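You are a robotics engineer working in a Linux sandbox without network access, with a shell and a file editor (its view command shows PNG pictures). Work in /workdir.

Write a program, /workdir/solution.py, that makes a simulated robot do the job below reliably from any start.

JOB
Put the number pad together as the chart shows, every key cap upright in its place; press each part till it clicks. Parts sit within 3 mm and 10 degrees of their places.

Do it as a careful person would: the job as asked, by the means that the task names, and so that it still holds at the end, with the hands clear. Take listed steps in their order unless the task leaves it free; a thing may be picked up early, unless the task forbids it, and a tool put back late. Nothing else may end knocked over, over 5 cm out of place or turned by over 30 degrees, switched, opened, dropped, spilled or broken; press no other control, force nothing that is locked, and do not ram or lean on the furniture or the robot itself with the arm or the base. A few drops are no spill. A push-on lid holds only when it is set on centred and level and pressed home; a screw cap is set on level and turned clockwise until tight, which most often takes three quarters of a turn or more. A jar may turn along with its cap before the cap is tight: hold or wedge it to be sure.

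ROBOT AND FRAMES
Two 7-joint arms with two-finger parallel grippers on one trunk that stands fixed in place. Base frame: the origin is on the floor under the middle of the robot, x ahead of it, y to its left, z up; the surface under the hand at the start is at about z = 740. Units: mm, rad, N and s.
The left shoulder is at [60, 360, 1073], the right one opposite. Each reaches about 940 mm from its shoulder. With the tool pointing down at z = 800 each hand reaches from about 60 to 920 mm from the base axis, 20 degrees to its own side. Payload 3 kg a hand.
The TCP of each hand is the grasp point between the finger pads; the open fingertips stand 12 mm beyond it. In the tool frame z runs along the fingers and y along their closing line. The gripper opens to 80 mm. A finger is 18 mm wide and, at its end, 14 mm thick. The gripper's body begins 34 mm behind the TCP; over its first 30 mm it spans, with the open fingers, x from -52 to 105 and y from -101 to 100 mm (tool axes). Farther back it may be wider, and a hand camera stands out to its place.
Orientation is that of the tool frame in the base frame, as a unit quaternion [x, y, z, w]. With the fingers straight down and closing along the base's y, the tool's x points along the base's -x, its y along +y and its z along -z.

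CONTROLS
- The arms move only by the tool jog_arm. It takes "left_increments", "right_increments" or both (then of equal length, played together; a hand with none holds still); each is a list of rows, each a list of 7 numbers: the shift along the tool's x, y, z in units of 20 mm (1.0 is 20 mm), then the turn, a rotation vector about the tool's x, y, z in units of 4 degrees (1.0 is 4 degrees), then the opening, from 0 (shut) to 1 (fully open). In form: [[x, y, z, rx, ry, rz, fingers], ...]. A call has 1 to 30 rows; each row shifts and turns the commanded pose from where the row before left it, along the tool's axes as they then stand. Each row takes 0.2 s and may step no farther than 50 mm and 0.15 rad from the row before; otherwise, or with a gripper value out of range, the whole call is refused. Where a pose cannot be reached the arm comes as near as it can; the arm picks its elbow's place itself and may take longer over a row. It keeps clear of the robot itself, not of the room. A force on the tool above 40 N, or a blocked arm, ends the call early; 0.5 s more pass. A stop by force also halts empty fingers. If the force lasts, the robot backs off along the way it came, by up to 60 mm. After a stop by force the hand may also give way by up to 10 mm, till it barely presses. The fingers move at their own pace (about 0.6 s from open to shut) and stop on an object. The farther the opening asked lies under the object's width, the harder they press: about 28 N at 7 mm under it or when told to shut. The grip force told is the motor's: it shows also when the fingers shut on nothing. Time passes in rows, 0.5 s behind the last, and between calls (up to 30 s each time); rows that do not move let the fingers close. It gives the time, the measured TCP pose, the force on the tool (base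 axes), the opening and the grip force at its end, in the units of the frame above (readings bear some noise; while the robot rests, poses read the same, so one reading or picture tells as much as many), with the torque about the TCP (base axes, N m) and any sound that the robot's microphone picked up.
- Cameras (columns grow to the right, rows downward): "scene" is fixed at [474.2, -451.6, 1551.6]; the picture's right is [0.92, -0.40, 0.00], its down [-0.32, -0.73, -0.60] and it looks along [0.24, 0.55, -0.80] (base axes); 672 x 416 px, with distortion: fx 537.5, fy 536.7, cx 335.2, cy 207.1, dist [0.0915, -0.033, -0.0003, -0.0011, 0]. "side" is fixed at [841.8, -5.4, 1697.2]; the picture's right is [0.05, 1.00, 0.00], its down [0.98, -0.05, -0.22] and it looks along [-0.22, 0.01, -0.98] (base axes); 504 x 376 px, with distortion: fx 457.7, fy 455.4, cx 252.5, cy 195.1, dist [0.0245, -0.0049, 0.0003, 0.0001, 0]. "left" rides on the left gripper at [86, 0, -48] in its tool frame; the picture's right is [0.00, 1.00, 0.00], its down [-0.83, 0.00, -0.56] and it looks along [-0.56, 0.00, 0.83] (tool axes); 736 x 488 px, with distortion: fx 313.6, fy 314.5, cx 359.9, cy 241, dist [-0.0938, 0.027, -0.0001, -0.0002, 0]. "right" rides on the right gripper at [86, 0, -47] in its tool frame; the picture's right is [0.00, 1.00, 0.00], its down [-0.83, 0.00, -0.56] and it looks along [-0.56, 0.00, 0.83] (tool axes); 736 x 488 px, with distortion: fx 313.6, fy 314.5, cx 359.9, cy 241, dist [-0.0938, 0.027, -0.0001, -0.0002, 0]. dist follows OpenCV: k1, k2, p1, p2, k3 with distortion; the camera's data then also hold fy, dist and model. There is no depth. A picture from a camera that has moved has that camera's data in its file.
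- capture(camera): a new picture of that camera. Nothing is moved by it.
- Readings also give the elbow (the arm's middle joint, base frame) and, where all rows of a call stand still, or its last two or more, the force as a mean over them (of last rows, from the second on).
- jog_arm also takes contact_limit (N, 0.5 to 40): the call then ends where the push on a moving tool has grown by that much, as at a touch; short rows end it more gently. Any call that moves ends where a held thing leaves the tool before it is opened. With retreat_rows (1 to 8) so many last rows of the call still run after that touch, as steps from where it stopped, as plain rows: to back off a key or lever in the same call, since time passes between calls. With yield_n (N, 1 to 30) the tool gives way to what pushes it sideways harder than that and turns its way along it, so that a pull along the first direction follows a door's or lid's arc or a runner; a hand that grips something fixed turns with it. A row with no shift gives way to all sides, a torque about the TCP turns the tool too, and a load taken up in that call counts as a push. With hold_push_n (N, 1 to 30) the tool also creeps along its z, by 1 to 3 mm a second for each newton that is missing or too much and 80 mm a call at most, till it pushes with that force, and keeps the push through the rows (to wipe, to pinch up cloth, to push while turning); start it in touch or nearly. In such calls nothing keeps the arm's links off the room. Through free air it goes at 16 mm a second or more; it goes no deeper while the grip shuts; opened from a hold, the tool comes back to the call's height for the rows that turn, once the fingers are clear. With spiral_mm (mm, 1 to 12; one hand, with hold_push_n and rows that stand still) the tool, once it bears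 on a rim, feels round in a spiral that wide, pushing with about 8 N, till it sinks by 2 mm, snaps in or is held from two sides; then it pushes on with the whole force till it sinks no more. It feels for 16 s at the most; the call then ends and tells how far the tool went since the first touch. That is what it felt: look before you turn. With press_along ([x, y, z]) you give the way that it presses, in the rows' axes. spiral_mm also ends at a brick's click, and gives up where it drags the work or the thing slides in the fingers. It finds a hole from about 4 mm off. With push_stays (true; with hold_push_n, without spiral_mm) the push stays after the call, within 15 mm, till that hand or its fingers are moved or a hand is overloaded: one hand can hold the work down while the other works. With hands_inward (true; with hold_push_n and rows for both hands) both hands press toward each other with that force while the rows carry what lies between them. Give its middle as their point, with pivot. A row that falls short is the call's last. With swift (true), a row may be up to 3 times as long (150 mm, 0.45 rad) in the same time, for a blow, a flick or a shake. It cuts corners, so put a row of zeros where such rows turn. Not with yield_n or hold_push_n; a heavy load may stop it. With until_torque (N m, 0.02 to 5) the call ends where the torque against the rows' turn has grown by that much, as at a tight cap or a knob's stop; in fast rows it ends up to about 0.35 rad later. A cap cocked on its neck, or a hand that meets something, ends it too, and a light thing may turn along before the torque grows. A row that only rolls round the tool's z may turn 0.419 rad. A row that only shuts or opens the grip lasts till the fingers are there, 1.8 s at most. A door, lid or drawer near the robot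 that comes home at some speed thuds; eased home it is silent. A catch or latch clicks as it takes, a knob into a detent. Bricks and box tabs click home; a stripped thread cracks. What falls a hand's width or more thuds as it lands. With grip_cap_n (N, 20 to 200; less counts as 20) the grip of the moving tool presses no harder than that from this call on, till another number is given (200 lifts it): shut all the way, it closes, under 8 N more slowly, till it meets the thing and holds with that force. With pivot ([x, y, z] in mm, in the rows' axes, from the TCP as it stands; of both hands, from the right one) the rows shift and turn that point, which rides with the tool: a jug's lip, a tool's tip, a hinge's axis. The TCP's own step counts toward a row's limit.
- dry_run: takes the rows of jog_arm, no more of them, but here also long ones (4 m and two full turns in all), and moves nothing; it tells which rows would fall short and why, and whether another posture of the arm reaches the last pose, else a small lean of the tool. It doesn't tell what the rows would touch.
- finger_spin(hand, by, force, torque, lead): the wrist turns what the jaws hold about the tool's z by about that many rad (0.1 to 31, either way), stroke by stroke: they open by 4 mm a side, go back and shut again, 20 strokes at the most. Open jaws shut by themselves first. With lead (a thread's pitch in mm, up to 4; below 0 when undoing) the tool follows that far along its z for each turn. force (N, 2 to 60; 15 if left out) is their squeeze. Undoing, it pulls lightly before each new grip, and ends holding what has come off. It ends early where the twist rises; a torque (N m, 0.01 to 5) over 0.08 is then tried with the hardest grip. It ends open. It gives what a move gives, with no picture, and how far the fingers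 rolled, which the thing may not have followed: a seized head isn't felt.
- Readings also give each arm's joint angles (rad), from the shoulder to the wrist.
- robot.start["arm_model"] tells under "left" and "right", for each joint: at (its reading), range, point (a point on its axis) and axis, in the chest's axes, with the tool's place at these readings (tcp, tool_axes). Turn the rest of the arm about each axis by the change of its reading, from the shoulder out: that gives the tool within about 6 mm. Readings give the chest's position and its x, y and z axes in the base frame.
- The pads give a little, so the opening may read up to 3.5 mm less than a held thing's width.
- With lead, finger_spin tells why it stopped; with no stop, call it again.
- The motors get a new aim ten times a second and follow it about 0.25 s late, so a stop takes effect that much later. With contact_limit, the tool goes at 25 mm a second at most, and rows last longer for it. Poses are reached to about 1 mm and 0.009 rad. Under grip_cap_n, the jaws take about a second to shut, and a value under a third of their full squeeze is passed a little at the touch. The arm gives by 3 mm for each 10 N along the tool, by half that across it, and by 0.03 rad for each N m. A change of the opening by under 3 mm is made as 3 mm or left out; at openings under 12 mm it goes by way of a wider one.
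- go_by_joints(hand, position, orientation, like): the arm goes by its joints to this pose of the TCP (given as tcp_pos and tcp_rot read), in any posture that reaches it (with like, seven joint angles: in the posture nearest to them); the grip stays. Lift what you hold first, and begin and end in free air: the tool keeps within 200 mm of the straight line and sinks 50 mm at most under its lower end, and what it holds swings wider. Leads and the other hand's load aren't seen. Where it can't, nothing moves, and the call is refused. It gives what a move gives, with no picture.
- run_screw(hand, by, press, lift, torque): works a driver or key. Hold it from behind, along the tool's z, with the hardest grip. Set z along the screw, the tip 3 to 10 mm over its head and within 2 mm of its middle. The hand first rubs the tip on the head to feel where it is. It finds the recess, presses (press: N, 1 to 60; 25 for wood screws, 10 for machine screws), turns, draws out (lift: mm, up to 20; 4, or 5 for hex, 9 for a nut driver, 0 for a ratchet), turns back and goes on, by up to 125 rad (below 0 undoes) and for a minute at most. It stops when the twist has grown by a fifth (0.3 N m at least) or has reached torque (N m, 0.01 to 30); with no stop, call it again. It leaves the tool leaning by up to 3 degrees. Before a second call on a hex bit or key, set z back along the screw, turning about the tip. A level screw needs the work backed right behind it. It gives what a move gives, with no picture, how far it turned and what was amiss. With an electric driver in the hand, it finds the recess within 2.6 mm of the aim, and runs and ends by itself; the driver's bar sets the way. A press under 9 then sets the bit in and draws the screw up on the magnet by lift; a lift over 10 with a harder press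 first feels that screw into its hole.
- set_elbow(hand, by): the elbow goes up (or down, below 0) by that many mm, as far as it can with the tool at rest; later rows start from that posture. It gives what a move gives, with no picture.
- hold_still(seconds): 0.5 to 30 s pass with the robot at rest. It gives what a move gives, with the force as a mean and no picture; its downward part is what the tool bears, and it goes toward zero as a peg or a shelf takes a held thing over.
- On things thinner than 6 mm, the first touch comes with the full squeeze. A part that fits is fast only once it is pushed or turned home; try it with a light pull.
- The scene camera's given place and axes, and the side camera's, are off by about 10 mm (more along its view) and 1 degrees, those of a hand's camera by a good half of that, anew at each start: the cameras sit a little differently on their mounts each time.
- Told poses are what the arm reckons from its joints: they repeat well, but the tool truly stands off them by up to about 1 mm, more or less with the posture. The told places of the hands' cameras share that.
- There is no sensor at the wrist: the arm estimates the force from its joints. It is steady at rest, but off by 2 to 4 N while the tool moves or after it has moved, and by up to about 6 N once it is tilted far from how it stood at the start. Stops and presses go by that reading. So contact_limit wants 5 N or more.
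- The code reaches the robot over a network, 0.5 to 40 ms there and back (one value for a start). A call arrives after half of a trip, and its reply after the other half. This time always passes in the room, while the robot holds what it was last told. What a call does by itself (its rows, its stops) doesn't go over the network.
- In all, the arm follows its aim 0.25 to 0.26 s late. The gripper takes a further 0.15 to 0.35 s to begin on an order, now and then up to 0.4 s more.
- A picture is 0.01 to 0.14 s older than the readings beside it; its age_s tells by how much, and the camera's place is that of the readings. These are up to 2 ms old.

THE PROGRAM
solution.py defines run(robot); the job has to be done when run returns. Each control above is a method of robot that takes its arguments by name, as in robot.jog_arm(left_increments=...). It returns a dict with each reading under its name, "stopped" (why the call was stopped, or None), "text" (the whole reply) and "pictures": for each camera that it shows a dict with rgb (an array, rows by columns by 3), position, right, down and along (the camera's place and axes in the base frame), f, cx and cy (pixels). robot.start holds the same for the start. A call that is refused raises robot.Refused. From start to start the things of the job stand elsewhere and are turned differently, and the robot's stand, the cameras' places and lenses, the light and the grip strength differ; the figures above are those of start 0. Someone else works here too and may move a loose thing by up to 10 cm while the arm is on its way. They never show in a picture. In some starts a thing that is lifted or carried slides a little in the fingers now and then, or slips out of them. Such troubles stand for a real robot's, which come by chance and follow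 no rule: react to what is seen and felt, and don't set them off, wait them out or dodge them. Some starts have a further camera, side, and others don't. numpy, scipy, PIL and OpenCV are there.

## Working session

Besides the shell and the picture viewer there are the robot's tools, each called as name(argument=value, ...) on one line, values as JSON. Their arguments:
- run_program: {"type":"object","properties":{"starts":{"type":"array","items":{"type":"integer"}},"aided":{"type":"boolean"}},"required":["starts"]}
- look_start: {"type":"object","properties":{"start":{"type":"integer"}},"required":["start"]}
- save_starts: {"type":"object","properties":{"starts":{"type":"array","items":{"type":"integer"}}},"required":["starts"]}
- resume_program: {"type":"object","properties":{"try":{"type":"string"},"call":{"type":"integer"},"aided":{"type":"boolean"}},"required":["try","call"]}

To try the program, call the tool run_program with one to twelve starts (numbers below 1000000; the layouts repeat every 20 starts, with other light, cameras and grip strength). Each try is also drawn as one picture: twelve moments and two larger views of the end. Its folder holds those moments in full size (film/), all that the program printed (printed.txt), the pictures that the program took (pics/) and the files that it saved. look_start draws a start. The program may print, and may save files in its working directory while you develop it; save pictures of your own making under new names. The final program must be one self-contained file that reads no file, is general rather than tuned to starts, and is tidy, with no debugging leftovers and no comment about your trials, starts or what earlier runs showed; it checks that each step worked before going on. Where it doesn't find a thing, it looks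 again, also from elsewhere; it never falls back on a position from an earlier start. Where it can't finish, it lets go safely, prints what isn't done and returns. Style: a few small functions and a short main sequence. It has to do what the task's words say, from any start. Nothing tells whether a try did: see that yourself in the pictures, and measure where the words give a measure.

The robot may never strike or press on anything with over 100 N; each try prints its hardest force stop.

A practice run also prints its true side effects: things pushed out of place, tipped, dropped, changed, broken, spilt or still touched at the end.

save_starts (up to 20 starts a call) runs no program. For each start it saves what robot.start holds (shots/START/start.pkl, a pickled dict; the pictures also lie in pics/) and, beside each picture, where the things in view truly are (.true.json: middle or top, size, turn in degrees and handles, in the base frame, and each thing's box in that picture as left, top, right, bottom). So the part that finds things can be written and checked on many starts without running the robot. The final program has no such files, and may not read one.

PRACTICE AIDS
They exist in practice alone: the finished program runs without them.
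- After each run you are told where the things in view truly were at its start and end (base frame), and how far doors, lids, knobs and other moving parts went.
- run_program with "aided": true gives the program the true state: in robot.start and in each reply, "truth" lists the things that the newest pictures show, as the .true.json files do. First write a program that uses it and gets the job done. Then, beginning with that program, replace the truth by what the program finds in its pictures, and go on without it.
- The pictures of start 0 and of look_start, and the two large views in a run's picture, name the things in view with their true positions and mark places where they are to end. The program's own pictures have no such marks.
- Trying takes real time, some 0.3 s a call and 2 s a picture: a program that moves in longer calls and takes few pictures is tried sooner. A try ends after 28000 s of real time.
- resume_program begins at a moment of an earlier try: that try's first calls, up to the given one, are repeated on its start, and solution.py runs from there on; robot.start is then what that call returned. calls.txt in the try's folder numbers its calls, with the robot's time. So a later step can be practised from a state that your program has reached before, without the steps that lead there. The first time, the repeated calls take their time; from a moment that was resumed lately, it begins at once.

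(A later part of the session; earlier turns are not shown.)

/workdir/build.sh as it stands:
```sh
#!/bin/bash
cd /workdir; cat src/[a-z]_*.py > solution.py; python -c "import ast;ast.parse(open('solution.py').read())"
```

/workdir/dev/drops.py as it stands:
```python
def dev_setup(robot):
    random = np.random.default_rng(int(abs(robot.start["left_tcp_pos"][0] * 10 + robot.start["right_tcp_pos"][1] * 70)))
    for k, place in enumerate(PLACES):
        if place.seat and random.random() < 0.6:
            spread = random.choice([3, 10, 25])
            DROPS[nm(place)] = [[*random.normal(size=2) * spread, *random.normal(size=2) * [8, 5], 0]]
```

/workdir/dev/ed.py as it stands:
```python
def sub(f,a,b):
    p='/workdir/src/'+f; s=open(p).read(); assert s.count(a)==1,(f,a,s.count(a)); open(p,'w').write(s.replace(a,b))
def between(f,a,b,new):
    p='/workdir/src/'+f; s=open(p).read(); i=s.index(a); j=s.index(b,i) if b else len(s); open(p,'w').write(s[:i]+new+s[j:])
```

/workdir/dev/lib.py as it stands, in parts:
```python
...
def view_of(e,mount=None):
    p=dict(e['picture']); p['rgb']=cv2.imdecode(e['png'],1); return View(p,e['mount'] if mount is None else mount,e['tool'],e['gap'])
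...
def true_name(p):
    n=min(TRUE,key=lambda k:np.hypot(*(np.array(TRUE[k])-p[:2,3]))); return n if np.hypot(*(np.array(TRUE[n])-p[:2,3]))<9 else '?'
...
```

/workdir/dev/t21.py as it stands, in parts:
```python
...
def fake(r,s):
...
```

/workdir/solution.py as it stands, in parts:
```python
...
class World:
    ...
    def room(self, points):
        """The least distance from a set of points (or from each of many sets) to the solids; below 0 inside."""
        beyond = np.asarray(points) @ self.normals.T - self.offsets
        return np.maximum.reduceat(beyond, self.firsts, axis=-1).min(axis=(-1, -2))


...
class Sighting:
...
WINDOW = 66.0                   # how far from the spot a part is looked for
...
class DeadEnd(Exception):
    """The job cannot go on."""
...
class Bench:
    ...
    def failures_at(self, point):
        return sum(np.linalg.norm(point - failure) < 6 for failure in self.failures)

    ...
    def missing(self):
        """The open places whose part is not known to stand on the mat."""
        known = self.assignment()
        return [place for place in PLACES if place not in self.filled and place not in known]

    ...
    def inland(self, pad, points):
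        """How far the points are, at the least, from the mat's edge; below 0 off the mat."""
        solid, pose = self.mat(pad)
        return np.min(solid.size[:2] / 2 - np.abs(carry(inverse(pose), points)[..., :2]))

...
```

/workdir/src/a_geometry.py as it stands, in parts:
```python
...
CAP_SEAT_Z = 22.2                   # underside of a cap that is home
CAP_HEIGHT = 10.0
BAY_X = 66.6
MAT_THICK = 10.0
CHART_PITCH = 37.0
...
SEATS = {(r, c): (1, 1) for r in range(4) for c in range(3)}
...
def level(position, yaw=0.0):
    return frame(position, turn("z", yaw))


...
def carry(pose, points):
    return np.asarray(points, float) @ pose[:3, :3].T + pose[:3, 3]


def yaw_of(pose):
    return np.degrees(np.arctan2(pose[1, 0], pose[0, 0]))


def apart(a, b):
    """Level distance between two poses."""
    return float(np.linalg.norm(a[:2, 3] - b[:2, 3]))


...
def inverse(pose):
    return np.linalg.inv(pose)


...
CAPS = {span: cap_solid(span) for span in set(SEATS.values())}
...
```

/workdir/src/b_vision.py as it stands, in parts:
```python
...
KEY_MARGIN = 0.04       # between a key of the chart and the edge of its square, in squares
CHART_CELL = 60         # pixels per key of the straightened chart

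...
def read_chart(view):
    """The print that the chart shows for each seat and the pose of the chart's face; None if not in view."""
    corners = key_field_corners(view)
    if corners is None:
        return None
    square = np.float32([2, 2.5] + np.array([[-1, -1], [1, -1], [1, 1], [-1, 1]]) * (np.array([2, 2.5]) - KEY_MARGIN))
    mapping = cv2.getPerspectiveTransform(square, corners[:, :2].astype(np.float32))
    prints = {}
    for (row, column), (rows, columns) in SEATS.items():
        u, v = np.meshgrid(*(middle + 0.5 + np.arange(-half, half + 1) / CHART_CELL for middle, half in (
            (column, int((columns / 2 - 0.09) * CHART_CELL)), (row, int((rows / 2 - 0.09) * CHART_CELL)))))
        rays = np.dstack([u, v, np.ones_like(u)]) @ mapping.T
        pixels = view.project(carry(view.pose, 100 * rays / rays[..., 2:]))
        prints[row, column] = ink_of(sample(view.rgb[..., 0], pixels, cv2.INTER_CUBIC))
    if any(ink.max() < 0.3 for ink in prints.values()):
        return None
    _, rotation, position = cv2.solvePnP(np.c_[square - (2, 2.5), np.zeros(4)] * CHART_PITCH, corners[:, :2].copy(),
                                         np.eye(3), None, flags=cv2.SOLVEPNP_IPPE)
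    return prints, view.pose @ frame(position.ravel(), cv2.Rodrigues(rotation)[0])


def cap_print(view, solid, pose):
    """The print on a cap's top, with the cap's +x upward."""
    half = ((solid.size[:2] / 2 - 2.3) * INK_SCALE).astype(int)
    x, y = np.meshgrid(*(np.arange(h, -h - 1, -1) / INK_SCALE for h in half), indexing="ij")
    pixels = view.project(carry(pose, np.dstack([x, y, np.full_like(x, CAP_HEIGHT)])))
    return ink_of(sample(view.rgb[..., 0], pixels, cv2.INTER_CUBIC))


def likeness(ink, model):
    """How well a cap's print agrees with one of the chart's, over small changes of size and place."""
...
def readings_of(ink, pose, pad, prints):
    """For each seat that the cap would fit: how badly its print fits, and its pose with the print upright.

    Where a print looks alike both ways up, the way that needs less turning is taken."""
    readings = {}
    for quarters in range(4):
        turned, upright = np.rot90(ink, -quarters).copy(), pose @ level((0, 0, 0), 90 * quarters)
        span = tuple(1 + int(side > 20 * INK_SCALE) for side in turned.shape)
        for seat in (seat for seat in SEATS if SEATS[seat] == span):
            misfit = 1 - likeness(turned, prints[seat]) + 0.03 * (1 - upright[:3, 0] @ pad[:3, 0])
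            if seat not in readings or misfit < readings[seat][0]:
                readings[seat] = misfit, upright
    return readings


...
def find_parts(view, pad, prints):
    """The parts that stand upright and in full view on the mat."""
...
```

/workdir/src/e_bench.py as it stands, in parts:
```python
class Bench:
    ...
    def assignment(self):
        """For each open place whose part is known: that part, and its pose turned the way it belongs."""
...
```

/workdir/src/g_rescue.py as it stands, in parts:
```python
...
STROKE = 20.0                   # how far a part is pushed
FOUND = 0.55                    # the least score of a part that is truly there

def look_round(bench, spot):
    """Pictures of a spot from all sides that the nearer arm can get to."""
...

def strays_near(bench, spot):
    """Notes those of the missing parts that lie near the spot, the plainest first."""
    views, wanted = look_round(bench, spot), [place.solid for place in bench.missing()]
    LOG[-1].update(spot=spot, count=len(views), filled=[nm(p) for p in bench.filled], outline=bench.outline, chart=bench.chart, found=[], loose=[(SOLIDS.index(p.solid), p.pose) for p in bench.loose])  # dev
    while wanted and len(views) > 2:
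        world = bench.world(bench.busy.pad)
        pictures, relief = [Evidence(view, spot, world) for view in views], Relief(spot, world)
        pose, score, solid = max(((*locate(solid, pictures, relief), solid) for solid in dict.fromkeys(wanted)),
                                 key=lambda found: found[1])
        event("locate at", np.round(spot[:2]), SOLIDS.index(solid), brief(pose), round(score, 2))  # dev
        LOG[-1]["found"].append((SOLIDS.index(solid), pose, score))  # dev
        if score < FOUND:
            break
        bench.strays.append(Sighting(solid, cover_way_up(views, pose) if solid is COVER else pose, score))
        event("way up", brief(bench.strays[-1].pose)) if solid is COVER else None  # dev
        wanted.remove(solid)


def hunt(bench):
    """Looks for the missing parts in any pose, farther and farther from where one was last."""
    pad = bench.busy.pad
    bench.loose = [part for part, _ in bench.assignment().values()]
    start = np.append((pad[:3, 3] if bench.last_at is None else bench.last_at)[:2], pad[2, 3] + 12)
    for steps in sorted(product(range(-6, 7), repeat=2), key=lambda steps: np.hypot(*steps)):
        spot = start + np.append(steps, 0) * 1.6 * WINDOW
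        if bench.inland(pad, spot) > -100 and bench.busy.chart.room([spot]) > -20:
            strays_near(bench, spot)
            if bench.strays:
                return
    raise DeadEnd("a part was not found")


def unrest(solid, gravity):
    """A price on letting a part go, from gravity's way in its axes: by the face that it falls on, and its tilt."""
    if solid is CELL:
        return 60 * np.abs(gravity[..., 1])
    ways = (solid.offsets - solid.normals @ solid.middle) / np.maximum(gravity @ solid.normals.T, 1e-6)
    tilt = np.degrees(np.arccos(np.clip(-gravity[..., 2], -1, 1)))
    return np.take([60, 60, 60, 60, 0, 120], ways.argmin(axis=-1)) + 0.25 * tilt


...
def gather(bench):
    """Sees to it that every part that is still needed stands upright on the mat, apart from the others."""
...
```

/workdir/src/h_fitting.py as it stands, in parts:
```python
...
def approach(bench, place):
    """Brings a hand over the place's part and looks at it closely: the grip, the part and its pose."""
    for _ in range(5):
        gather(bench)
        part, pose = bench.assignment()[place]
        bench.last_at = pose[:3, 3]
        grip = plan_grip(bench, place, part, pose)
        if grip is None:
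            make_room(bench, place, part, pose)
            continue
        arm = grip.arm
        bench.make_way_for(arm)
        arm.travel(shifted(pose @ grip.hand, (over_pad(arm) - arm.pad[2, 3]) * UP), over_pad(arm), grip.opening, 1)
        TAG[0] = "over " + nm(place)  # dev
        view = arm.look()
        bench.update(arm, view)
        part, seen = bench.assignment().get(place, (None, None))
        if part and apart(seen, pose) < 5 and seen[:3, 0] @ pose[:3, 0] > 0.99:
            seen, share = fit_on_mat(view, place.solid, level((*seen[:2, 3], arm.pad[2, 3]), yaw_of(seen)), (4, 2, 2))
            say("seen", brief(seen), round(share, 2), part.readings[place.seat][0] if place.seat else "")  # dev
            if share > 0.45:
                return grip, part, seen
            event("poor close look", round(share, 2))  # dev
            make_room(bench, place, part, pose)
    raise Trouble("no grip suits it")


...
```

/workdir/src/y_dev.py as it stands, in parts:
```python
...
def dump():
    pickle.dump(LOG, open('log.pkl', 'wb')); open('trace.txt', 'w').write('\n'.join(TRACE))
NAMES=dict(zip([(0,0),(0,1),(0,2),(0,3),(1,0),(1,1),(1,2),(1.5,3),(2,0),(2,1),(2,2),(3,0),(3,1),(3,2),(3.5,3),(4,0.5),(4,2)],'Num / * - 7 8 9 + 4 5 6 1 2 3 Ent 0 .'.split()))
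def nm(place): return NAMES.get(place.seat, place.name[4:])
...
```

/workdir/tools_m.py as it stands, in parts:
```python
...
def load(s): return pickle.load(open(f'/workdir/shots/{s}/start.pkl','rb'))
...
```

```bash
cd /workdir/dev; python - <<'E'
from ed import *
sub('g_rescue.py','FOUND = 0.55 ','FOUND = 0.46 ')
sub('b_vision.py','''CHART_CELL = 60 ''','''PRINT_DROP = 0.02       # how much lower a print stands on the chart's key than on the cap, in squares
CHART_CELL = 60 ''')
sub('b_vision.py','''            (column, int((columns / 2 - 0.09) * CHART_CELL)), (row, int((rows / 2 - 0.09) * CHART_CELL)))))''',
'''            (column, int((columns / 2 - 0.09) * CHART_CELL)), (row + PRINT_DROP, int((rows / 2 - 0.1) * CHART_CELL)))))''')
sub('b_vision.py','+ 0.03 * (1 - upright','+ 0.012 * (1 - upright')
sub('h_fitting.py','''    for _ in range(5):
        gather(bench)
        part, pose = bench.assignment()[place]
''','''    closely_seen = None
    for _ in range(5):
        gather(bench)
        part, pose = bench.assignment()[place]
''')
sub('h_fitting.py','''        part, seen = bench.assignment().get(place, (None, None))
        if part and apart(seen, pose) < 5 and seen[:3, 0] @ pose[:3, 0] > 0.99:
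''','''        settled = part is closely_seen
        part, seen = bench.assignment().get(place, (None, None))
        closely_seen = part
        if part and settled and seen[:3, 0] @ pose[:3, 0] < 0:      # it looks alike both ways round
            seen = seen @ level((0, 0, 0), 180)
        if part and apart(seen, pose) < 5 and seen[:3, 0] @ pose[:3, 0] > 0.99:
''')
E
python t50.py 2>&1 | grep -v WARN | awk 'NR%7==1 || NR%7==2 || NR%7==0'
cat > t51.py <<'E'
from t21 import *
# survey readings: misfits and orientation for all starts
for r,s in [(27,11),(27,12),(27,13),(27,14),(27,15),(27,16),(26,8),(26,9),(26,10),(24,4),(24,5),(24,6),(17,1),(17,3),(17,7),(28,17),(28,18)]:
    b,L=fake(r,s); A=b.assignment()
    bad=[(nm(p),true_name(pose),round(yaw_of(pose))) for p,(part,pose) in A.items() if p.seat and (true_name(pose)!=nm(p) or abs(yaw_of(pose))>40)]
    print(r,s,len(A),'worst',round(max(part.readings[p.seat][0] for p,(part,pose) in A.items() if p.seat),3),bad)
E
python t51.py
```

```text
/
[[ 8.7  7.9  3.7  1.7  5.3  2.4  3.6  8.1 16.9  3.2]
 [97.5 97.9 98.1 96.7 98.6 96.7 98.8 98.4 53.5 96.7]]
*
[[90.6 86.7 92.5 91.3 90.3 93.5 89.5 87.  93.7 92.5]
 [93.3 92.9 96.1 96.1 96.4 96.1 95.9 93.9 95.2 94.9]]
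-
[[97.  97.1 98.4 98.9 98.3 98.6 98.9 98.  98.7 97.8]
 [97.  97.1 98.4 98.9 98.3 98.6 98.9 98.  98.7 97.8]]
+
[[39.1 48.1 35.2 34.8 28.  46.9 36.9 43.  36.3 31.2]
 [97.9 99.1 98.4 98.7 98.4 97.5 98.7 98.1 97.8 97.3]]
8
[[13.6 15.2  9.6 10.  10.2  8.7  8.6 10.  10.1  9.9]
 [98.4 98.6 99.  99.4 99.  99.1 98.7 98.8 97.7 98.2]]
0
[[ 3.2  6.2  3.9  4.4  4.2  4.2  5.3  3.1  5.8  4. ]
 [98.4 98.1 99.3 98.8 99.  98.5 98.8 98.5 98.4 98.1]]
6
[[20.3 19.5 19.4 18.3 17.4 17.7 18.8 19.4 20.5 18.4]
 [99.  99.  99.1 98.7 98.9 98.7 99.  98.9 99.2 98.8]]
9
[[19.  18.7 17.4 18.1 17.1 17.3 18.5 18.8 19.2 16.6]
 [97.9 98.2 98.7 98.7 99.1 98.7 98.8 99.  98.3 97.4]]
27 11 19 worst 0.054 [('9', '6', -100), ('8', '8', 96), ('6', '9', 169)]
27 12 19 worst 0.056 [('8', '8', 96), ('6', '6', 80)]
27 13 19 worst 0.05 [('9', '6', -100), ('8', '8', 96), ('6', '9', 169)]
27 14 19 worst 0.048 [('8', '8', 96), ('6', '6', 80)]
27 15 19 worst 0.049 [('8', '8', 96), ('6', '6', 80)]
27 16 19 worst 0.039 [('8', '8', 96), ('6', '6', 80)]
26 8 19 worst 0.057 [('8', '8', 96), ('6', '6', 80)]
26 9 19 worst 0.042 [('+', '?', 22), ('8', '8', 96), ('6', '6', 80)]
26 10 19 worst 0.047 [('8', '8', 96), ('6', '6', 80)]
24 4 19 worst 0.043 [('9', '6', -100), ('8', '8', 96), ('6', '9', 169)]
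24 5 19 worst 0.055 [('8', '8', 96), ('6', '6', 80)]
24 6 19 worst 0.048 [('8', '8', 96), ('6', '6', 80)]
17 1 19 worst 0.042 [('8', '8', 96), ('6', '6', 80)]
17 3 19 worst 0.065 [('9', '6', -100), ('8', '8', 96), ('6', '9', 169)]
17 7 19 worst 0.046 [('8', '8', 96), ('6', '6', 80)]
28 17 19 worst 0.052 [('8', '8', 96), ('6', '6', 80)]
28 18 19 worst 0.055 [('8', '8', 96), ('6', '6', 80)]
```

```bash
cd /workdir/dev; cat > t52.py <<'E'
from t21 import *
seat_of={v:k for k,v in NAMES.items()}
def raw(v,e,b,n):
    ps=[p for p in find_parts(v,e['pad'],b.prints) if p.readings and true_name(p.pose)==n]
    if not ps: return None
    p=ps[0]; yaw={'6':80,'9':-11}[n]; k=round(((yaw-yaw_of(p.pose))%360)/90); pose=p.pose@level((0,0,0),90*k)
    ink=cap_print(v,CAPS[1,1],pose); o='6' if n=='9' else '9'
    w=np.maximum(ink-0.2,0); cy,cx=ndimage.center_of_mass(w)
    return np.round([p.sharpness,100*likeness(ink,b.prints[seat_of[n]]),100*likeness(ink[::-1,::-1].copy(),b.prints[seat_of[o]]),cy-(ink.shape[0]-1)/2,cx-(ink.shape[1]-1)/2],1)
for r,s in [(27,11),(27,12),(27,13),(27,14),(24,4),(17,3),(28,17)]:
    b,L=fake(r,s); print(r,s)
    for n in '69':
        es=[e for e in L if e['tag']=='survey'][:8]+[e for e in L if e['tag']=='over '+n][:1]
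        print('  ',n,*[x for x in (raw(view_of(e),e,b,n) for e in es) if x is not None])
E
python t52.py
```

```text
27 11
   6 [ 1.3 94.2 97.6  1.   1.1] [ 1.8 94.8 97.7  1.2  0. ] [ 1.8 99.  87.7 -1.7 -0.7]
   9 [ 1.7 96.  94.9 -1.9  0.7] [ 1.9 95.7 97.  -0.8  1. ] [ 1.7 97.9 92.7 -2.4  0.6]
27 12
   6 [ 1.2 93.5 97.7  1.   0.7] [ 1.7 94.6 97.2  1.2  0.4] [ 1.9 95.4 96.9  1.5 -0.9] [ 1.7 99.  88.5 -1.9 -0.6]
   9 [ 1.7 97.3 94.8 -2.   0.8] [ 2.1 96.2 96.7 -0.9  1.1] [ 1.8 98.2 91.1 -2.5  0.2]
27 13
   6 [ 1.3 96.  98.   1.2  0.6] [ 1.8 96.7 98.9  1.2 -0.1] [ 1.8 99.1 93.2 -1.5 -1. ]
   9 [ 1.7 98.4 95.6 -1.7  1.1] [ 1.9 96.8 97.8 -0.8  1.2] [ 1.8 98.7 93.7 -2.5  0.3]
27 14
   6 [ 1.2 95.8 98.   0.8  0.3] [ 1.7 96.6 98.8  1.1 -0.2] [ 2.  96.2 98.3  1.5 -1. ] [ 1.7 98.7 94.6 -1.1 -1.2]
   9 [ 1.6 98.5 95.  -2.1  1.2] [ 1.9 97.2 97.4 -1.   1.3] [ 1.6 98.7 92.5 -3.   0.1]
24 4
   6 [ 1.3 94.7 98.8  0.8  0.9] [ 1.7 96.2 98.9  1.   0. ]
   9 [ 1.7 97.5 96.8 -1.7  1. ] [ 2.  97.3 98.1 -0.8  1.2]
17 3
   6 [ 1.2 93.5 98.2  1.2  0.6] [ 1.7 95.4 98.4  1.3 -0.1] [ 1.8 99.2 92.2 -1.2 -1. ]
   9 [ 1.7 97.5 95.  -2.1  1. ] [ 2.  96.4 97.4 -1.   1. ] [ 1.7 98.3 92.5 -2.9  0.6]
28 17
   6 [ 1.2 95.9 99.   1.2  0.5] [ 1.7 97.2 98.5  1.1 -0.1] [ 2.  97.  98.   1.3 -1. ]
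   9 [ 1.6 98.3 95.8 -1.8  0.7] [ 1.9 97.7 96.7 -0.9  1. ] [ 1.7 98.6 94.2 -2.   0.1]
```

```bash
cd /workdir/dev; python - <<'E'
from ed import *
sub('b_vision.py','''PRINT_DROP = 0.02       # how much lower a print stands on the chart's key than on the cap, in squares
''','')
sub('b_vision.py','''(row + PRINT_DROP, int((rows / 2 - 0.1) * CHART_CELL))''','''(row, int((rows / 2 - 0.09) * CHART_CELL))''')
sub('b_vision.py','+ 0.012 * (1 - upright','+ 0.03 * (1 - upright')
E
cat > t53.py <<'E'
from t21 import *
seat_of={v:k for k,v in NAMES.items()}
rows=[]
def cen(i):
    cy,cx=ndimage.center_of_mass(np.maximum(i-0.2,0)); return np.array([cy-(i.shape[0]-1)/2,cx-(i.shape[1]-1)/2])
for r,s in [(27,11),(27,12),(27,13),(27,14),(24,5),(17,3),(28,17),(26,8)]:
    b,L=fake(r,s)
    for e in [e for e in L if e['tag']=='survey'][:8]+[e for e in L if e['tag'].startswith('over ')]:
        v=view_of(e)
        for p in find_parts(v,e['pad'],b.prints):
            n=true_name(p.pose)
            if not p.readings or n=='?' or seat_of[n] not in p.readings: continue
            yaw={'6':80,'8':96}.get(n,0); pose=p.readings[seat_of[n]][1]
            if np.cos(np.radians(yaw_of(pose)-yaw))<0: pose=pose@level((0,0,0),180)
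            ink=cap_print(v,CAPS[SEATS[seat_of[n]]],pose); eye=carry(inverse(pose),v.pose[:3,3])-[0,0,10]
            rows.append((n,e['tag'][:4],p.sharpness,*cen(ink),*cen(b.prints[seat_of[n]]),eye[0]/eye[2],eye[1]/eye[2]))
pickle.dump(rows,open('offs.pkl','wb'))
E
python t53.py; cat > t54.py <<'E'
import pickle,numpy as np
np.set_printoptions(suppress=True,precision=2,linewidth=200)
rows=pickle.load(open('offs.pkl','rb')); names=sorted({r[0] for r in rows})
A=np.array([r[2:] for r in rows]); N=np.array([names.index(r[0]) for r in rows]); ok=A[:,0]>1.3; A,N=A[ok],N[ok]
I=np.eye(len(names))[N]
for k in (0,1):
    X=np.c_[I,A[:,5+k]]; c=np.linalg.lstsq(X,A[:,1+k],rcond=None)[0]; res=A[:,1+k]-X@c
    print('axis',k,'slope',c[-1],'rms',res.std(),len(res))
    print({n:(round(c[i],1),round(A[N==i,3+k].mean(),1)) for i,n in enumerate(names)})
E
python t54.py
```

```text
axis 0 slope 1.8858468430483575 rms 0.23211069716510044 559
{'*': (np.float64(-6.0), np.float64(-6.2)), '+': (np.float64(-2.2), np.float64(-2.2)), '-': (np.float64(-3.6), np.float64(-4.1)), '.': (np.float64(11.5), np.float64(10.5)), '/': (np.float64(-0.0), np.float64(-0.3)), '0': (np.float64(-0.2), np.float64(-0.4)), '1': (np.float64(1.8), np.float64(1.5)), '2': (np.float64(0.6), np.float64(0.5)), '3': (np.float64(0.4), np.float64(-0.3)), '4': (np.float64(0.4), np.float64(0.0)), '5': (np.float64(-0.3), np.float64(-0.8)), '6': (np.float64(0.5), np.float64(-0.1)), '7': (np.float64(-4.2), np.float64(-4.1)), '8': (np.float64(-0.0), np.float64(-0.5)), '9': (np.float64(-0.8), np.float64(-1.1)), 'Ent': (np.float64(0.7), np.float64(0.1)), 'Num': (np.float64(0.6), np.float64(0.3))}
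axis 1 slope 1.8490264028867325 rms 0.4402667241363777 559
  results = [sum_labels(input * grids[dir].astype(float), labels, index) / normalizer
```

```bash
cd /workdir/dev; python - <<'E'
from ed import *
sub('a_geometry.py','''CAP_HEIGHT = 10.0
''','''CAP_HEIGHT = 10.0
PRINT_Z = 10.5                      # where the print appears to be, over the cap's underside
''')
sub('b_vision.py','np.full_like(x, CAP_HEIGHT)','np.full_like(x, PRINT_Z)')
E
python t50.py 2>&1 | grep -v WARN | awk 'NR%7==1 || NR%7==2 || NR%7==0' & python t51.py > /tmp/t51.txt & python t52.py > /tmp/t52.txt; wait; cat /tmp/t51.txt /tmp/t52.txt
```

```text
/
[[ 0.2 -0.7  0.3 -0.8  1.5 -0.   0.2  1.3 13.7  0.7]
 [97.  96.9 98.8 97.6 99.2 98.6 99.1 98.9 53.  98.3]]
*
[[87.5 83.2 88.7 87.2 85.2 90.4 84.  83.3 90.8 88.7]
 [96.5 97.2 99.  99.  98.3 99.  98.6 98.7 98.3 96.7]]
-
[[91.7 96.2 86.4 76.3 87.2 86.3 93.4 89.3 92.  87.9]
 [96.6 96.2 96.4 99.1 98.5 97.5 98.5 97.  97.7 96.2]]
+
[[13.3 15.1  6.4  7.6  3.7 16.2  7.8 14.3 10.2  5.8]
 [97.8 98.7 98.5 98.9 98.7 98.7 98.3 97.4 97.6 96.8]]
8
[[ 5.1  5.6  3.5  4.2  4.3  3.6  4.8  4.6  3.6  4. ]
 [98.4 98.6 98.7 98.9 99.2 98.6 99.  98.8 97.5 98.8]]
0
[[ 0.3  0.8 -0.2  1.1  0.5  0.2  1.8 -0.1  0.8  0.6]
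 [98.4 98.3 98.7 99.1 99.  98.7 99.  98.8 98.  98.2]]
6
[[13.1 12.5 13.8 14.2 14.  13.6 14.8 14.2 14.6 12.6]
 [98.5 98.6 98.8 98.6 99.2 98.8 98.8 98.9 98.6 98. ]]
9
[[14.  14.3 13.9 14.8 14.4 13.2 14.8 14.6 14.5 13. ]
 [97.8 98.5 98.9 99.1 99.  98.5 99.  98.4 97.8 97.7]]
27 11 19 worst 0.048 [('8', '8', 96), ('6', '6', 80)]
27 12 19 worst 0.05 [('8', '8', 96), ('6', '6', 80)]
27 13 19 worst 0.055 [('8', '8', 96), ('6', '6', 80)]
27 14 19 worst 0.048 [('8', '8', 96), ('6', '6', 80)]
27 15 19 worst 0.048 [('8', '8', 96), ('6', '6', 80)]
27 16 19 worst 0.042 [('8', '8', 96), ('6', '6', 80)]
26 8 19 worst 0.053 [('8', '8', 96), ('6', '6', 80)]
26 9 19 worst 0.047 [('+', '?', 22), ('8', '8', 96), ('6', '6', 80)]
26 10 19 worst 0.048 [('8', '8', 96), ('6', '6', 80)]
24 4 19 worst 0.043 [('8', '8', 96), ('6', '6', 80)]
24 5 19 worst 0.058 [('8', '8', 96), ('6', '6', 80)]
24 6 19 worst 0.046 [('8', '8', 96), ('6', '6', 80)]
17 1 19 worst 0.049 [('8', '8', 96), ('6', '6', 80)]
17 3 19 worst 0.055 [('8', '8', 96), ('6', '6', 80)]
17 7 19 worst 0.045 [('8', '8', 96), ('6', '6', 80)]
28 17 19 worst 0.049 [('8', '8', 96), ('6', '6', 80)]
28 18 19 worst 0.055 [('8', '8', 96), ('6', '6', 80)]
27 11
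   6 [ 1.3 98.3 97.   0.4 -0.9] [ 1.8 98.8 97.5  0.5 -1.1] [ 1.8 98.5 96.8  0.1 -0.7]
   9 [ 1.7 97.6 96.8 -0.9 -0. ] [ 1.9 98.3 97.2 -0.6  0.2] [ 1.7 97.8 97.6 -0.7  0.7]
27 12
   6 [ 1.2 98.7 97.2  0.4 -1.3] [ 1.7 98.8 97.1  0.4 -0.7] [ 1.9 98.8 97.6  0.6 -1. ] [ 1.7 98.6 96.5 -0.2 -0.6]
   9 [ 1.7 98.7 97.4 -0.8  0.1] [ 2.1 98.7 97.4 -0.6  0.1] [ 1.8 98.5 97.5 -0.5  0.2]
27 13
   6 [ 1.3 99.  97.7  0.7 -1.4] [ 1.8 98.9 98.4  0.6 -1.1] [ 1.8 98.8 98.9  0.4 -0.8]
   9 [ 1.7 98.2 98.4 -0.6  0.2] [ 1.9 98.3 98.5 -0.6  0.2] [ 1.8 98.9 98.6 -0.7  0.2]
27 14
   6 [ 1.2 99.1 97.1  0.1 -1.7] [ 1.7 99.1 97.9  0.3 -1.3] [ 2.  99.  97.7  0.5 -1.2] [ 1.7 98.6 98.2  0.7 -1.3]
   9 [ 1.6 98.7 98.  -0.8  0.3] [ 1.9 98.  98.4 -0.6  0.3] [ 1.6 99.1 97.3 -1.1 -0. ]
24 4
   6 [ 1.3 98.8 97.4  0.2 -1. ] [ 1.7 99.1 97.9  0.3 -1. ]
   9 [ 1.7 98.9 97.7 -0.5  0.3] [ 2.  98.9 97.9 -0.5  0.3]
17 3
   6 [ 1.2 98.1 97.4  0.6 -1.4] [ 1.7 98.5 97.7  0.6 -1.2] [ 1.8 98.6 97.7  0.6 -1. ]
   9 [ 1.7 98.6 97.4 -0.9  0.3] [ 2.  98.8 97.6 -0.7  0.1] [ 1.7 97.8 97.3 -0.9  0.7]
28 17
   6 [ 1.2 99.2 97.6  0.6 -1.5] [ 1.7 99.5 97.5  0.3 -1.3] [ 2.  99.2 97.6  0.4 -1.2]
   9 [ 1.6 98.7 98.2 -0.8 -0. ] [ 1.9 98.8 98.2 -0.7  0.2] [ 1.7 98.4 98.1 -0.3  0.2]
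```

```bash
cd /workdir/dev; python - <<'E'
from ed import *
sub('b_vision.py','+ 0.03 * (1 - upright','+ 0.012 * (1 - upright')
E
python t51.py | cut -c1-120; cd ..; ./build.sh; cd dev; python resume.py 28 18 250 1; grep -n "picture 24[0-9]\|picture 25[0-9]" ../runs/028_start18/trace.txt
```

```text
27 11 19 worst 0.038 [('8', '8', 96), ('6', '6', 80)]
27 12 19 worst 0.049 [('8', '8', 96), ('6', '6', 80)]
27 13 19 worst 0.055 [('8', '8', 96), ('6', '6', 80)]
27 14 19 worst 0.048 [('8', '8', 96), ('6', '6', 80)]
27 15 19 worst 0.036 [('8', '8', 96), ('6', '6', 80)]
27 16 19 worst 0.04 [('8', '8', 96), ('6', '6', 80)]
26 8 19 worst 0.053 [('8', '8', 96), ('6', '6', 80)]
26 9 19 worst 0.047 [('+', '?', 22), ('8', '8', 96), ('6', '6', 80)]
26 10 19 worst 0.04 [('8', '8', 96), ('6', '6', 80)]
24 4 19 worst 0.043 [('8', '8', 96), ('6', '6', 80)]
24 5 19 worst 0.058 [('8', '8', 96), ('6', '6', 80)]
24 6 19 worst 0.046 [('8', '8', 96), ('6', '6', 80)]
17 1 19 worst 0.049 [('8', '8', 96), ('6', '6', 80)]
17 3 19 worst 0.053 [('8', '8', 96), ('6', '6', 80)]
17 7 19 worst 0.038 [('8', '8', 96), ('6', '6', 80)]
28 17 19 worst 0.046 [('8', '8', 96), ('6', '6', 80)]
28 18 19 worst 0.055 [('8', '8', 96), ('6', '6', 80)]
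call 1126 t 1471.5 ['cell', 'cell cover', '-', 'Num', '*', '/', '9', '7', '4', '0']
1478:   # picture 240 grip
1489:   # picture 241 landed
1496:   # picture 242 landed
1503:   # picture 243 survey
1506:   # picture 244 survey
1509:   # picture 245 survey
1512:   # picture 246 survey
1517:   # picture 247 survey
1520:   # picture 248 survey
1523:   # picture 249 survey
1526:   # picture 250 survey
1532:   # picture 251 hunt
1538:   # picture 252 hunt
1544:   # picture 253 hunt
1550:   # picture 254 hunt
1556:   # picture 255 hunt
1562:   # picture 256 hunt
1570:   # picture 257 hunt
1574:   # picture 258 hunt
1578:   # picture 259 hunt
```

```bash
cd /workdir; ./build.sh; cd dev; python resume.py 28 18 242 1
```

```text
call 1100 t 1447.3 ['cell', 'cell cover', '-', 'Num', '*', '/', '9', '7', '4', '0']
```

resume_program(try="028_start18", call=1100)

```text
start 18: the program ran to its end; ended at 1626 s after 123 calls; force stops 0; side effects: none; picture: runs/029_start18/film.png
truly, at the start (base frame, mm): penlight cell middle [849.0, 135.0, 757.0], turned -90.0 degrees; cell cover middle [849.0, -135.0, 755.0], turned -86.0 degrees; key cap middle [672.0, 168.0, 755.0], turned -92.0 degrees; key cap middle [789.0, -157.0, 755.0], turned -68.0 degrees; key cap middle [674.0, 222.0, 755.0], turned -68.0 degrees; key cap middle [787.0, 226.0, 755.0], turned -85.0 degrees; key cap middle [728.0, 113.0, 755.0], turned -89.0 degrees; key cap middle [733.0, -100.0, 755.0], turned 6.0 degrees; key cap middle [673.0, 110.0, 755.0], turned -101.0 degrees; key cap middle [729.0, 227.0, 755.0], turned -82.0 degrees; key cap middle [730.0, 169.0, 755.0], turned -112.0 degrees; key cap middle [729.0, -216.0, 755.0], turned -10.0 degrees; key cap middle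 [673.0, -216.0, 755.0], turned -75.0 degrees; key cap middle [790.0, -215.0, 755.0], turned -108.0 degrees; key cap middle [731.0, -157.0, 755.0], turned -74.0 degrees; wide key cap middle [790.0, 111.0, 755.0], turned -109.0 degrees
truly, at the end (base frame, mm): penlight cell middle [797.0, 4.0, 760.0], turned -90.0 degrees; cell cover middle [797.0, 4.0, 765.0], turned 90.0 degrees; key cap middle [769.0, 33.0, 776.0], turned -90.0 degrees; key cap middle [769.0, 14.0, 776.0], turned 89.0 degrees; key cap middle [769.0, -5.0, 776.0], turned -89.0 degrees; key cap middle [769.0, -24.0, 776.0], turned -91.0 degrees; key cap middle [750.0, 33.0, 776.0], turned -90.0 degrees; key cap middle [734.0, -100.0, 755.0], turned 6.0 degrees; key cap middle [750.0, -5.0, 776.0], turned -90.0 degrees; key cap middle [731.0, 33.0, 776.0], turned -90.0 degrees; key cap middle [730.0, 169.0, 755.0], turned -112.0 degrees; key cap middle [729.0, -216.0, 755.0], turned -10.0 degrees; key cap middle [673.0, -216.0, 755.0], turned -75.0 degrees; key cap middle [791.0, -215.0, 755.0], turned -108.0 degrees; key cap middle [731.0, -157.0, 755.0], turned -74.0 degrees; wide key cap middle [693.0, 24.0, 777.0], turned -90.0 degrees
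. #13 locate at [725.  13.] 0 [770.68  12.72 781.17   0.68   2.49] 0.06
. #19 locate at [619.  13.] 0 [ 572.92   -6.53  748.47 -113.91   99.09] 0.51
. #19 rescue right price 29 w 16 from [570. -13. 756.] [ 62.   0. -15.] to [ 667. -154.  771.] [120.   0.  45.] tilt 39.09
Stopped: practice stop.
undone 8
end 1625.7
```

```bash
cd /workdir/dev; python - <<'E'
from ed import *
sub('g_rescue.py','''def strays_near(bench, spot):
    """Notes those of the missing parts that lie near the spot, the plainest first."""
    views, wanted = look_round(bench, spot), [place.solid for place in bench.missing()]
''','''def strays_near(bench, spot, least):
    """Notes the missing parts that lie near the spot, the plainest first; gives the sighting that scored too low."""
    views, wanted = look_round(bench, spot), [place.solid for place in bench.missing()]
''')
sub('g_rescue.py','''        if score < FOUND:
            break
''','''        if score < least:
            return [Sighting(solid, pose, score)]
''')
sub('g_rescue.py','''        wanted.remove(solid)
''','''        wanted.remove(solid)
    return []
''')
between('g_rescue.py','''    for steps in sorted(product(range(-6, 7)''','''def unrest''','''    faint = []
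    for steps in sorted(product(range(-6, 7), repeat=2), key=lambda steps: np.hypot(*steps)):
        spot = start + np.append(steps, 0) * 1.6 * WINDOW
        if not bench.strays and bench.inland(pad, spot) > -100 and bench.busy.chart.room([spot]) > -20:
            faint += strays_near(bench, spot, PLAIN)
    for sighting in sorted(faint, key=lambda sighting: -sighting.sharpness)[:3]:
        if not bench.strays and sighting.sharpness > FAINT and not bench.failures_at(sighting.middle):
            strays_near(bench, sighting.middle, FAINT)
    if not bench.strays:
        raise DeadEnd("a part was not found")


''')
sub('g_rescue.py','''FOUND = 0.46                    # the least score of a part that is truly there''','''PLAIN, FAINT = 0.46, 0.33       # scores of a part that is surely there, and of one worth trying if no other shows''')
E
cd ..; ./build.sh; cat dev/drops.py >> solution.py
```

```text
(no output)
```

run_program(starts=[17,18,10])

```text
start 17: the program ran to its end; ended at 2789 s after 1998 calls; force stops 0; side effects: none; picture: runs/030_start17/film.png
truly, at the start (base frame, mm): penlight cell middle [849.0, 135.0, 757.0], turned -90.0 degrees; cell cover middle [849.0, -135.0, 755.0], turned -86.0 degrees; key cap middle [672.0, 168.0, 755.0], turned -92.0 degrees; key cap middle [789.0, -157.0, 755.0], turned -68.0 degrees; key cap middle [674.0, 222.0, 755.0], turned -68.0 degrees; key cap middle [787.0, 226.0, 755.0], turned -85.0 degrees; key cap middle [728.0, 113.0, 755.0], turned -89.0 degrees; key cap middle [734.0, -100.0, 755.0], turned 6.0 degrees; key cap middle [673.0, 110.0, 755.0], turned -101.0 degrees; key cap middle [729.0, 227.0, 755.0], turned -82.0 degrees; key cap middle [730.0, 169.0, 755.0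], turned -112.0 degrees; key cap middle [729.0, -216.0, 755.0], turned -10.0 degrees; key cap middle [673.0, -216.0, 755.0], turned -75.0 degrees; key cap middle [790.0, -215.0, 755.0], turned -108.0 degrees; key cap middle [731.0, -157.0, 755.0], turned -74.0 degrees; wide key cap middle [790.0, 111.0, 755.0], turned -109.0 degrees
truly, at the end (base frame, mm): penlight cell middle [797.0, 5.0, 760.0], turned -91.0 degrees; cell cover middle [797.0, 5.0, 765.0], turned -90.0 degrees; key cap middle [769.0, 34.0, 776.0], turned -90.0 degrees; key cap middle [769.0, 15.0, 776.0], turned 91.0 degrees; key cap middle [769.0, -4.0, 776.0], turned -89.0 degrees; key cap middle [769.0, -23.0, 776.0], turned -90.0 degrees; key cap middle [750.0, 34.0, 776.0], turned -90.0 degrees; key cap middle [750.0, 15.0, 776.0], turned -89.0 degrees; key cap middle [750.0, -4.0, 776.0], turned -90.0 degrees; key cap middle [730.0, 34.0, 776.0], turned -89.0 degrees; key cap middle [731.0, 15.0, 776.0], turned -90.0 degrees; key cap middle [731.0, -5.0, 776.0], turned -90.0 degrees; key cap middle [711.0, 33.0, 776.0], turned -90.0 degrees; key cap middle [712.0, 14.0, 776.0], turned -89.0 degrees; key cap middle [712.0, -5.0, 776.0], turned -89.0 degrees; wide key cap middle [692.0, 24.0, 776.0], turned 92.0 degrees
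t 17.71
/ #176 drop [-11.   6.  -5.   2.   0.]
/ #176 TROUBLE dropped on purpose
/ #192 locate at [759.  21.] 0 [707.49  16.42 771.44  -2.73  42.87] 1.07
/ #192 rescue left price 33 w 17 from [704.  17. 786.] [-187.    0.   30.] to [660. 169. 765.] [-45.  -0. -10.] tilt 2.68
9 #204 drop [ 3. -9.  3. -6.  0.]
9 #204 TROUBLE dropped on purpose
9 #220 locate at [750. -14.] 0 [746.54 -21.65 771.18 111.9   31.33] 1.0
9 #220 rescue right price 38 w 17 from [745. -25. 783.] [22. 15.  5.] to [ 759. -270.  764.] [ 45.   0. -15.] tilt 4.77
9 #222 TROUBLE the fingers did not close on it
9 #238 locate at [744. -28.] 0 [ 747.96  -19.41  773.46 -174.07   97.88] 0.64
9 #238 rescue right price 92 w 16 from [748. -19. 788.] [184.   0.  -5.] to [ 703. -255.  770.] [105.  -0.  45.] tilt 47.88
4 #254 drop [-17.  -3. -11.  -7.   0.]
4 #254 TROUBLE dropped on purpose
4 #270 locate at [711.  31.] 0 [703.9   23.65 779.5  103.53 141.9 ] 1.12
4 #270 rescue left price 120 w 18 from [704.  29. 788.] [-85.   5. -20.] to [665. 154. 770.] [-120.   -0.   45.] tilt 78.48
4 #286 locate at [665. 155.] 0 [669.54 161.47 758.84 -26.73  99.33] 1.06
4 #286 rescue left price 30 w 16 from [673. 168. 765.] [-117.    0.  -15.] to [665. 165. 770.] [-120.   -0.   45.] tilt 39.33
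4 #295 put back
4 #295 TROUBLE it slid in the fingers
0 #311 drop [ 6. -1. -1. -0.  0.]
0 #311 TROUBLE dropped on purpose
0 #327 locate at [699.  24.] 2 [700.3   11.64 771.38  86.16  35.2 ] 1.16
0 #327 rescue left price 26 w 37 from [699.   9. 783.] [-96.   5.  20.] to [691. 119. 764.] [-45.  -0. -15.] tilt 0.1
. #339 drop [-28. -29.  -6.   7.   0.]
. #339 TROUBLE dropped on purpose
. #355 locate at [664. -35.] 0 [616.77 -90.75 757.47 -89.73 104.87] 0.26
. #361 locate at [558. -35.] 0 [572.74   6.72 750.17 105.13 176.39] 0.5
. #361 rescue left price 136 w 16 from [571.   6. 755.] [ 15.   0. -15.] to [664. 172. 770.] [-120.   -0.   45.] tilt 123.61
. #377 locate at [663. 173.] 0 [663.68 171.59 758.8  -30.93  98.85] 1.04
. #377 rescue left price 30 w 16 from [667. 177. 765.] [-121.    0.  -15.] to [665. 174. 770.] [-120.   -0.   45.] tilt 38.85
Ent #397 drop [  4.   1.   2. -13.   0.]
Ent #397 TROUBLE dropped on purpose
6 #412 drop [-6. 28.  5. -7.  0.]
6 #412 TROUBLE dropped on purpose
6 #428 locate at [725.  24.] 0 [735.69  75.81 758.95 -22.34  98.75] 0.95
6 #428 rescue left price 45 w 16 from [734.  71. 764.] [68.  0. -5.] to [737. 156. 770.] [-120.   -0.   45.] tilt 48.75
6 #430 detour
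The number pad is together.
end 2788.5

start 18: the program ran to its end; ended at 2469 s after 1784 calls; force stops 0; side effects: none; picture: runs/030_start18/film.png
truly, at the start (base frame, mm): penlight cell middle [849.0, 135.0, 757.0], turned -90.0 degrees; cell cover middle [849.0, -135.0, 755.0], turned -86.0 degrees; key cap middle [672.0, 168.0, 755.0], turned -92.0 degrees; key cap middle [789.0, -157.0, 755.0], turned -68.0 degrees; key cap middle [674.0, 222.0, 755.0], turned -68.0 degrees; key cap middle [787.0, 226.0, 755.0], turned -85.0 degrees; key cap middle [728.0, 113.0, 755.0], turned -89.0 degrees; key cap middle [733.0, -100.0, 755.0], turned 6.0 degrees; key cap middle [673.0, 110.0, 755.0], turned -101.0 degrees; key cap middle [729.0, 227.0, 755.0], turned -82.0 degrees; key cap middle [730.0, 169.0, 755.0], turned -112.0 degrees; key cap middle [729.0, -216.0, 755.0], turned -10.0 degrees; key cap middle [673.0, -216.0, 755.0], turned -75.0 degrees; key cap middle [790.0, -215.0, 755.0], turned -108.0 degrees; key cap middle [731.0, -157.0, 755.0], turned -74.0 degrees; wide key cap middle [790.0, 111.0, 755.0], turned -109.0 degrees
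truly, at the end (base frame, mm): penlight cell middle [796.0, 5.0, 760.0], turned -90.0 degrees; cell cover middle [796.0, 5.0, 765.0], turned -90.0 degrees; key cap middle [768.0, 33.0, 776.0], turned -91.0 degrees; key cap middle [768.0, 14.0, 776.0], turned -90.0 degrees; key cap middle [768.0, -5.0, 776.0], turned -89.0 degrees; key cap middle [768.0, -24.0, 776.0], turned -90.0 degrees; key cap middle [749.0, 33.0, 776.0], turned -89.0 degrees; key cap middle [749.0, 14.0, 776.0], turned -90.0 degrees; key cap middle [749.0, -5.0, 776.0], turned -90.0 degrees; key cap middle [730.0, 33.0, 776.0], turned -90.0 degrees; key cap middle [730.0, 14.0, 776.0], turned -90.0 degrees; key cap middle [730.0, -5.0, 776.0], turned -91.0 degrees; key cap middle [711.0, 33.0, 776.0], turned -89.0 degrees; key cap middle [711.0, 14.0, 776.0], turned -87.0 degrees; key cap middle [711.0, -5.0, 776.0], turned -90.0 degrees; wide key cap middle [692.0, 24.0, 776.0], turned -90.0 degrees
0.   -0.   45.] tilt 39.87
/ #136 drop [ 4. -2. -2. 11.  0.]
/ #136 TROUBLE dropped on purpose
/ #152 locate at [772.  13.] 0 [825.04   8.54 750.13 109.64   3.97] 0.66
/ #152 rescue left price 116 w 20 from [828.   9. 766.] [-175.   -0.   30.] to [674. 166. 767.] [-90.   0.  30.] tilt 3.7
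/ #153 TROUBLE the fingers met something on the way down
/ #169 locate at [828.   8.] 0 [825.55   8.28 750.21 111.23   1.9 ] 0.71
/ #169 push left price 125 from [832.  29. 774.] [-90.  18. -12.] by [ -0. -22.   0.]
/ #183 locate at [825.   8.] 0 [826.49 -10.53 750.46 -69.15   1.06] 0.65
/ #183 rescue right price 95 w 20 from [827. -11. 766.] [  6.   0. -20.] to [ 777. -265.  767.] [ 45.   0. -15.] tilt 4.31
9 #195 drop [-11.  -8.   5.   9.   0.]
9 #195 TROUBLE dropped on purpose
9 #211 locate at [738. -14.] 0 [720.01 -33.38 773.93 129.26  98.55] 0.94
9 #211 rescue left price 49 w 16 from [723. -31. 786.] [-141.    0.  -15.] to [653. 137. 770.] [-105.    0.   45.] tilt 38.55
7 #223 drop [ 3.  1. -8.  2.  0.]
7 #223 TROUBLE dropped on purpose
7 #239 locate at [752.  34.] 0 [ 784.51  103.73  759.54 -110.25   11.86] 0.18
7 #245 locate at [646.  34.] 0 [680.45  16.24 773.63  40.93  98.41] 0.89
7 #245 rescue left price 48 w 18 from [677.  10. 782.] [-108.    5.   45.] to [674. 107. 766.] [-45.  -0. -15.] tilt 37.71
4 #257 drop [-5. -1.  5.  2.  0.]
4 #257 TROUBLE dropped on purpose
4 #273 locate at [724.  33.] 0 [782.62 104.04 761.09 159.38  31.75] 0.14
4 #279 locate at [618.  33.] 0 [ 642.78   26.37  750.28 -172.81    1.73] 0.84
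4 #279 rescue left price 12 w 16 from [643.  27. 764.] [7. 0. 0.] to [685. 115. 764.] [-45.   0.   0.] tilt 0.86
. #295 drop [ -4. -10. -10.   3.   0.]
. #295 TROUBLE dropped on purpose
. #311 locate at [688. -15.] 0 [702.42 -80.72 760.87  15.62 177.81] 1.04
. #311 locate at [688. -15.] 1 [618.48 -50.83 758.55 -90.65  91.28] 0.31
. #311 rescue right price 129 w 16 from [700. -82. 766.] [ 16.  -0. -25.] to [ 664. -143.  770.] [120.   0.  45.] tilt 112.1
. #327 locate at [ 664. -143.] 0 [ 665.53 -144.5   759.03  120.09  100.25] 0.98
. #327 rescue right price 30 w 16 from [ 669. -150.  766.] [121.  -0. -15.] to [ 655. -155.  770.] [120.   0.  45.] tilt 40.25
1 #339 drop [  4. -11.  -1.  -0.   0.]
1 #339 TROUBLE dropped on purpose
1 #355 locate at [715.  22.] 0 [711.36  22.72 772.66 178.15  13.76] 0.75
1 #355 rescue left price 48 w 18 from [713.  24. 788.] [-2. -5. 15.] to [684. 113. 766.] [-75.   0.  15.] tilt 0.32
The number pad is together.
end 2468.6

start 10: the program ran to its end; ended at 2450 s after 1812 calls; force stops 0; side effects: none; picture: runs/030_start10/film.png
truly, at the start (base frame, mm): penlight cell middle [849.0, 135.0, 757.0], turned -90.0 degrees; cell cover middle [849.0, -135.0, 755.0], turned -86.0 degrees; key cap middle [672.0, 168.0, 755.0], turned -92.0 degrees; key cap middle [789.0, -157.0, 755.0], turned -68.0 degrees; key cap middle [674.0, 222.0, 755.0], turned -68.0 degrees; key cap middle [787.0, 226.0, 755.0], turned -85.0 degrees; key cap middle [728.0, 113.0, 755.0], turned -89.0 degrees; key cap middle [733.0, -100.0, 755.0], turned 6.0 degrees; key cap middle [673.0, 110.0, 755.0], turned -101.0 degrees; key cap middle [729.0, 227.0, 755.0], turned -82.0 degrees; key cap middle [730.0, 169.0, 755.0], turned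 -112.0 degrees; key cap middle [729.0, -216.0, 755.0], turned -10.0 degrees; key cap middle [673.0, -216.0, 755.0], turned -75.0 degrees; key cap middle [790.0, -215.0, 755.0], turned -108.0 degrees; key cap middle [731.0, -157.0, 755.0], turned -74.0 degrees; wide key cap middle [790.0, 111.0, 755.0], turned -109.0 degrees
truly, at the end (base frame, mm): penlight cell middle [797.0, 5.0, 760.0], turned -89.0 degrees; cell cover middle [797.0, 5.0, 765.0], turned -90.0 degrees; key cap middle [769.0, 33.0, 776.0], turned -90.0 degrees; key cap middle [769.0, 14.0, 776.0], turned -90.0 degrees; key cap middle [769.0, -5.0, 776.0], turned -90.0 degrees; key cap middle [769.0, -24.0, 776.0], turned -90.0 degrees; key cap middle [750.0, 33.0, 776.0], turned -90.0 degrees; key cap middle [750.0, 14.0, 776.0], turned -90.0 degrees; key cap middle [750.0, -5.0, 776.0], turned -89.0 degrees; key cap middle [731.0, 33.0, 776.0], turned -90.0 degrees; key cap middle [731.0, 14.0, 776.0], turned -91.0 degrees; key cap middle [731.0, -5.0, 776.0], turned -90.0 degrees; key cap middle [711.0, 33.0, 776.0], turned -90.0 degrees; key cap middle [712.0, 14.0, 776.0], turned -90.0 degrees; key cap middle [712.0, -5.0, 776.0], turned -90.0 degrees; wide key cap middle [692.0, 24.0, 776.0], turned -90.0 degrees
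53.  765.] [-41.   0. -15.] to [ 782. -264.  770.] [180.   0.  45.] tilt 38.86
9 #142 drop [  7.   4. -10.   2.   0.]
9 #142 TROUBLE dropped on purpose
9 #158 locate at [755.  -0.] 0 [ 715.9     7.    772.24 -103.     14.83] 1.0
9 #158 rescue left price 25 w 17 from [717.   6. 788.] [-13.   0.   0.] to [662. 117. 766.] [-45.  -0. -10.] tilt 2.74
0 #178 drop [-67. -11.  -4.   3.   0.]
0 #178 TROUBLE dropped on purpose
0 #194 locate at [625.  12.] 2 [625.95  11.55 749.85 179.38   1.6 ] 0.91
0 #194 rescue left price 12 w 16 from [626.  12. 763.] [-91.   0.   0.] to [664. 115. 763.] [-45.   0.   0.] tilt 0.36
1 #210 drop [ -3.  -7. -11.   0.   0.]
1 #210 TROUBLE dropped on purpose
1 #226 locate at [710.  27.] 0 [ 720.22    4.93  778.84 -174.57  143.77] 1.16
1 #226 rescue right price 163 w 21 from [718.   2. 788.] [18. -0. -5.] to [ 655. -153.  770.] [120.   0.  45.] tilt 101.55
1 #242 locate at [ 655. -154.] 0 [ 657.61 -153.53  759.26 -141.08   99.71] 1.13
1 #242 rescue right price 31 w 16 from [ 662. -159.  765.] [129.   0. -15.] to [ 656. -154.  770.] [120.   0.  45.] tilt 39.71
5 #262 drop [-27.  12.   4.   3.   0.]
5 #262 TROUBLE dropped on purpose
5 #278 locate at [704.  26.] 0 [702.13  28.2  780.72  90.41   0.07] 0.69
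5 #278 rescue left price 11 w 16 from [702.  28. 795.] [-90.   0.   0.] to [695. 125. 764.] [-45.   0.   0.] tilt 0.07
5 #280 TROUBLE it slipped out of the fingers
5 #296 locate at [702.  28.] 0 [701.41  27.38 780.72 -89.07   0.08] 0.7
5 #296 rescue left price 11 w 16 from [701.  27. 795.] [-89.   0.   0.] to [695. 125. 764.] [-45.   0.   0.] tilt 0.07
5 #298 TROUBLE it slipped out of the fingers
5 #314 locate at [701.  28.] 0 [702.12  27.56 780.75 -88.3    0.2 ] 0.7
5 #314 rescue left price 12 w 16 from [702.  28. 795.] [-88.   0.   0.] to [695. 125. 764.] [-45.   0.   0.] tilt 0.02
5 #316 TROUBLE it slipped out of the fingers
8 #337 put back
8 #337 TROUBLE it slid in the fingers
6 #349 drop [14.  4.  3.  7.  0.]
6 #349 TROUBLE dropped on purpose
6 #365 locate at [745.  -1.] 0 [743.78  -2.9  781.32 -91.29   0.74] 0.73
6 #365 rescue right price 12 w 16 from [744.  -3. 796.] [89.  0.  0.] to [ 735. -125.  765.] [45.  0.  0.] tilt 0.74
2 #377 drop [  3.   0. -14.   1.   0.]
2 #377 TROUBLE dropped on purpose
2 #393 locate at [714.  16.] 0 [ 713.06   24.36  779.1  -138.66   76.19] 0.65
2 #393 rescue right price 106 w 21 from [714.  20. 795.] [97.  0.  0.] to [ 704. -142.  772.] [105.   0.  35.] tilt 39.91
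The number pad is together.
end 2450.4
```

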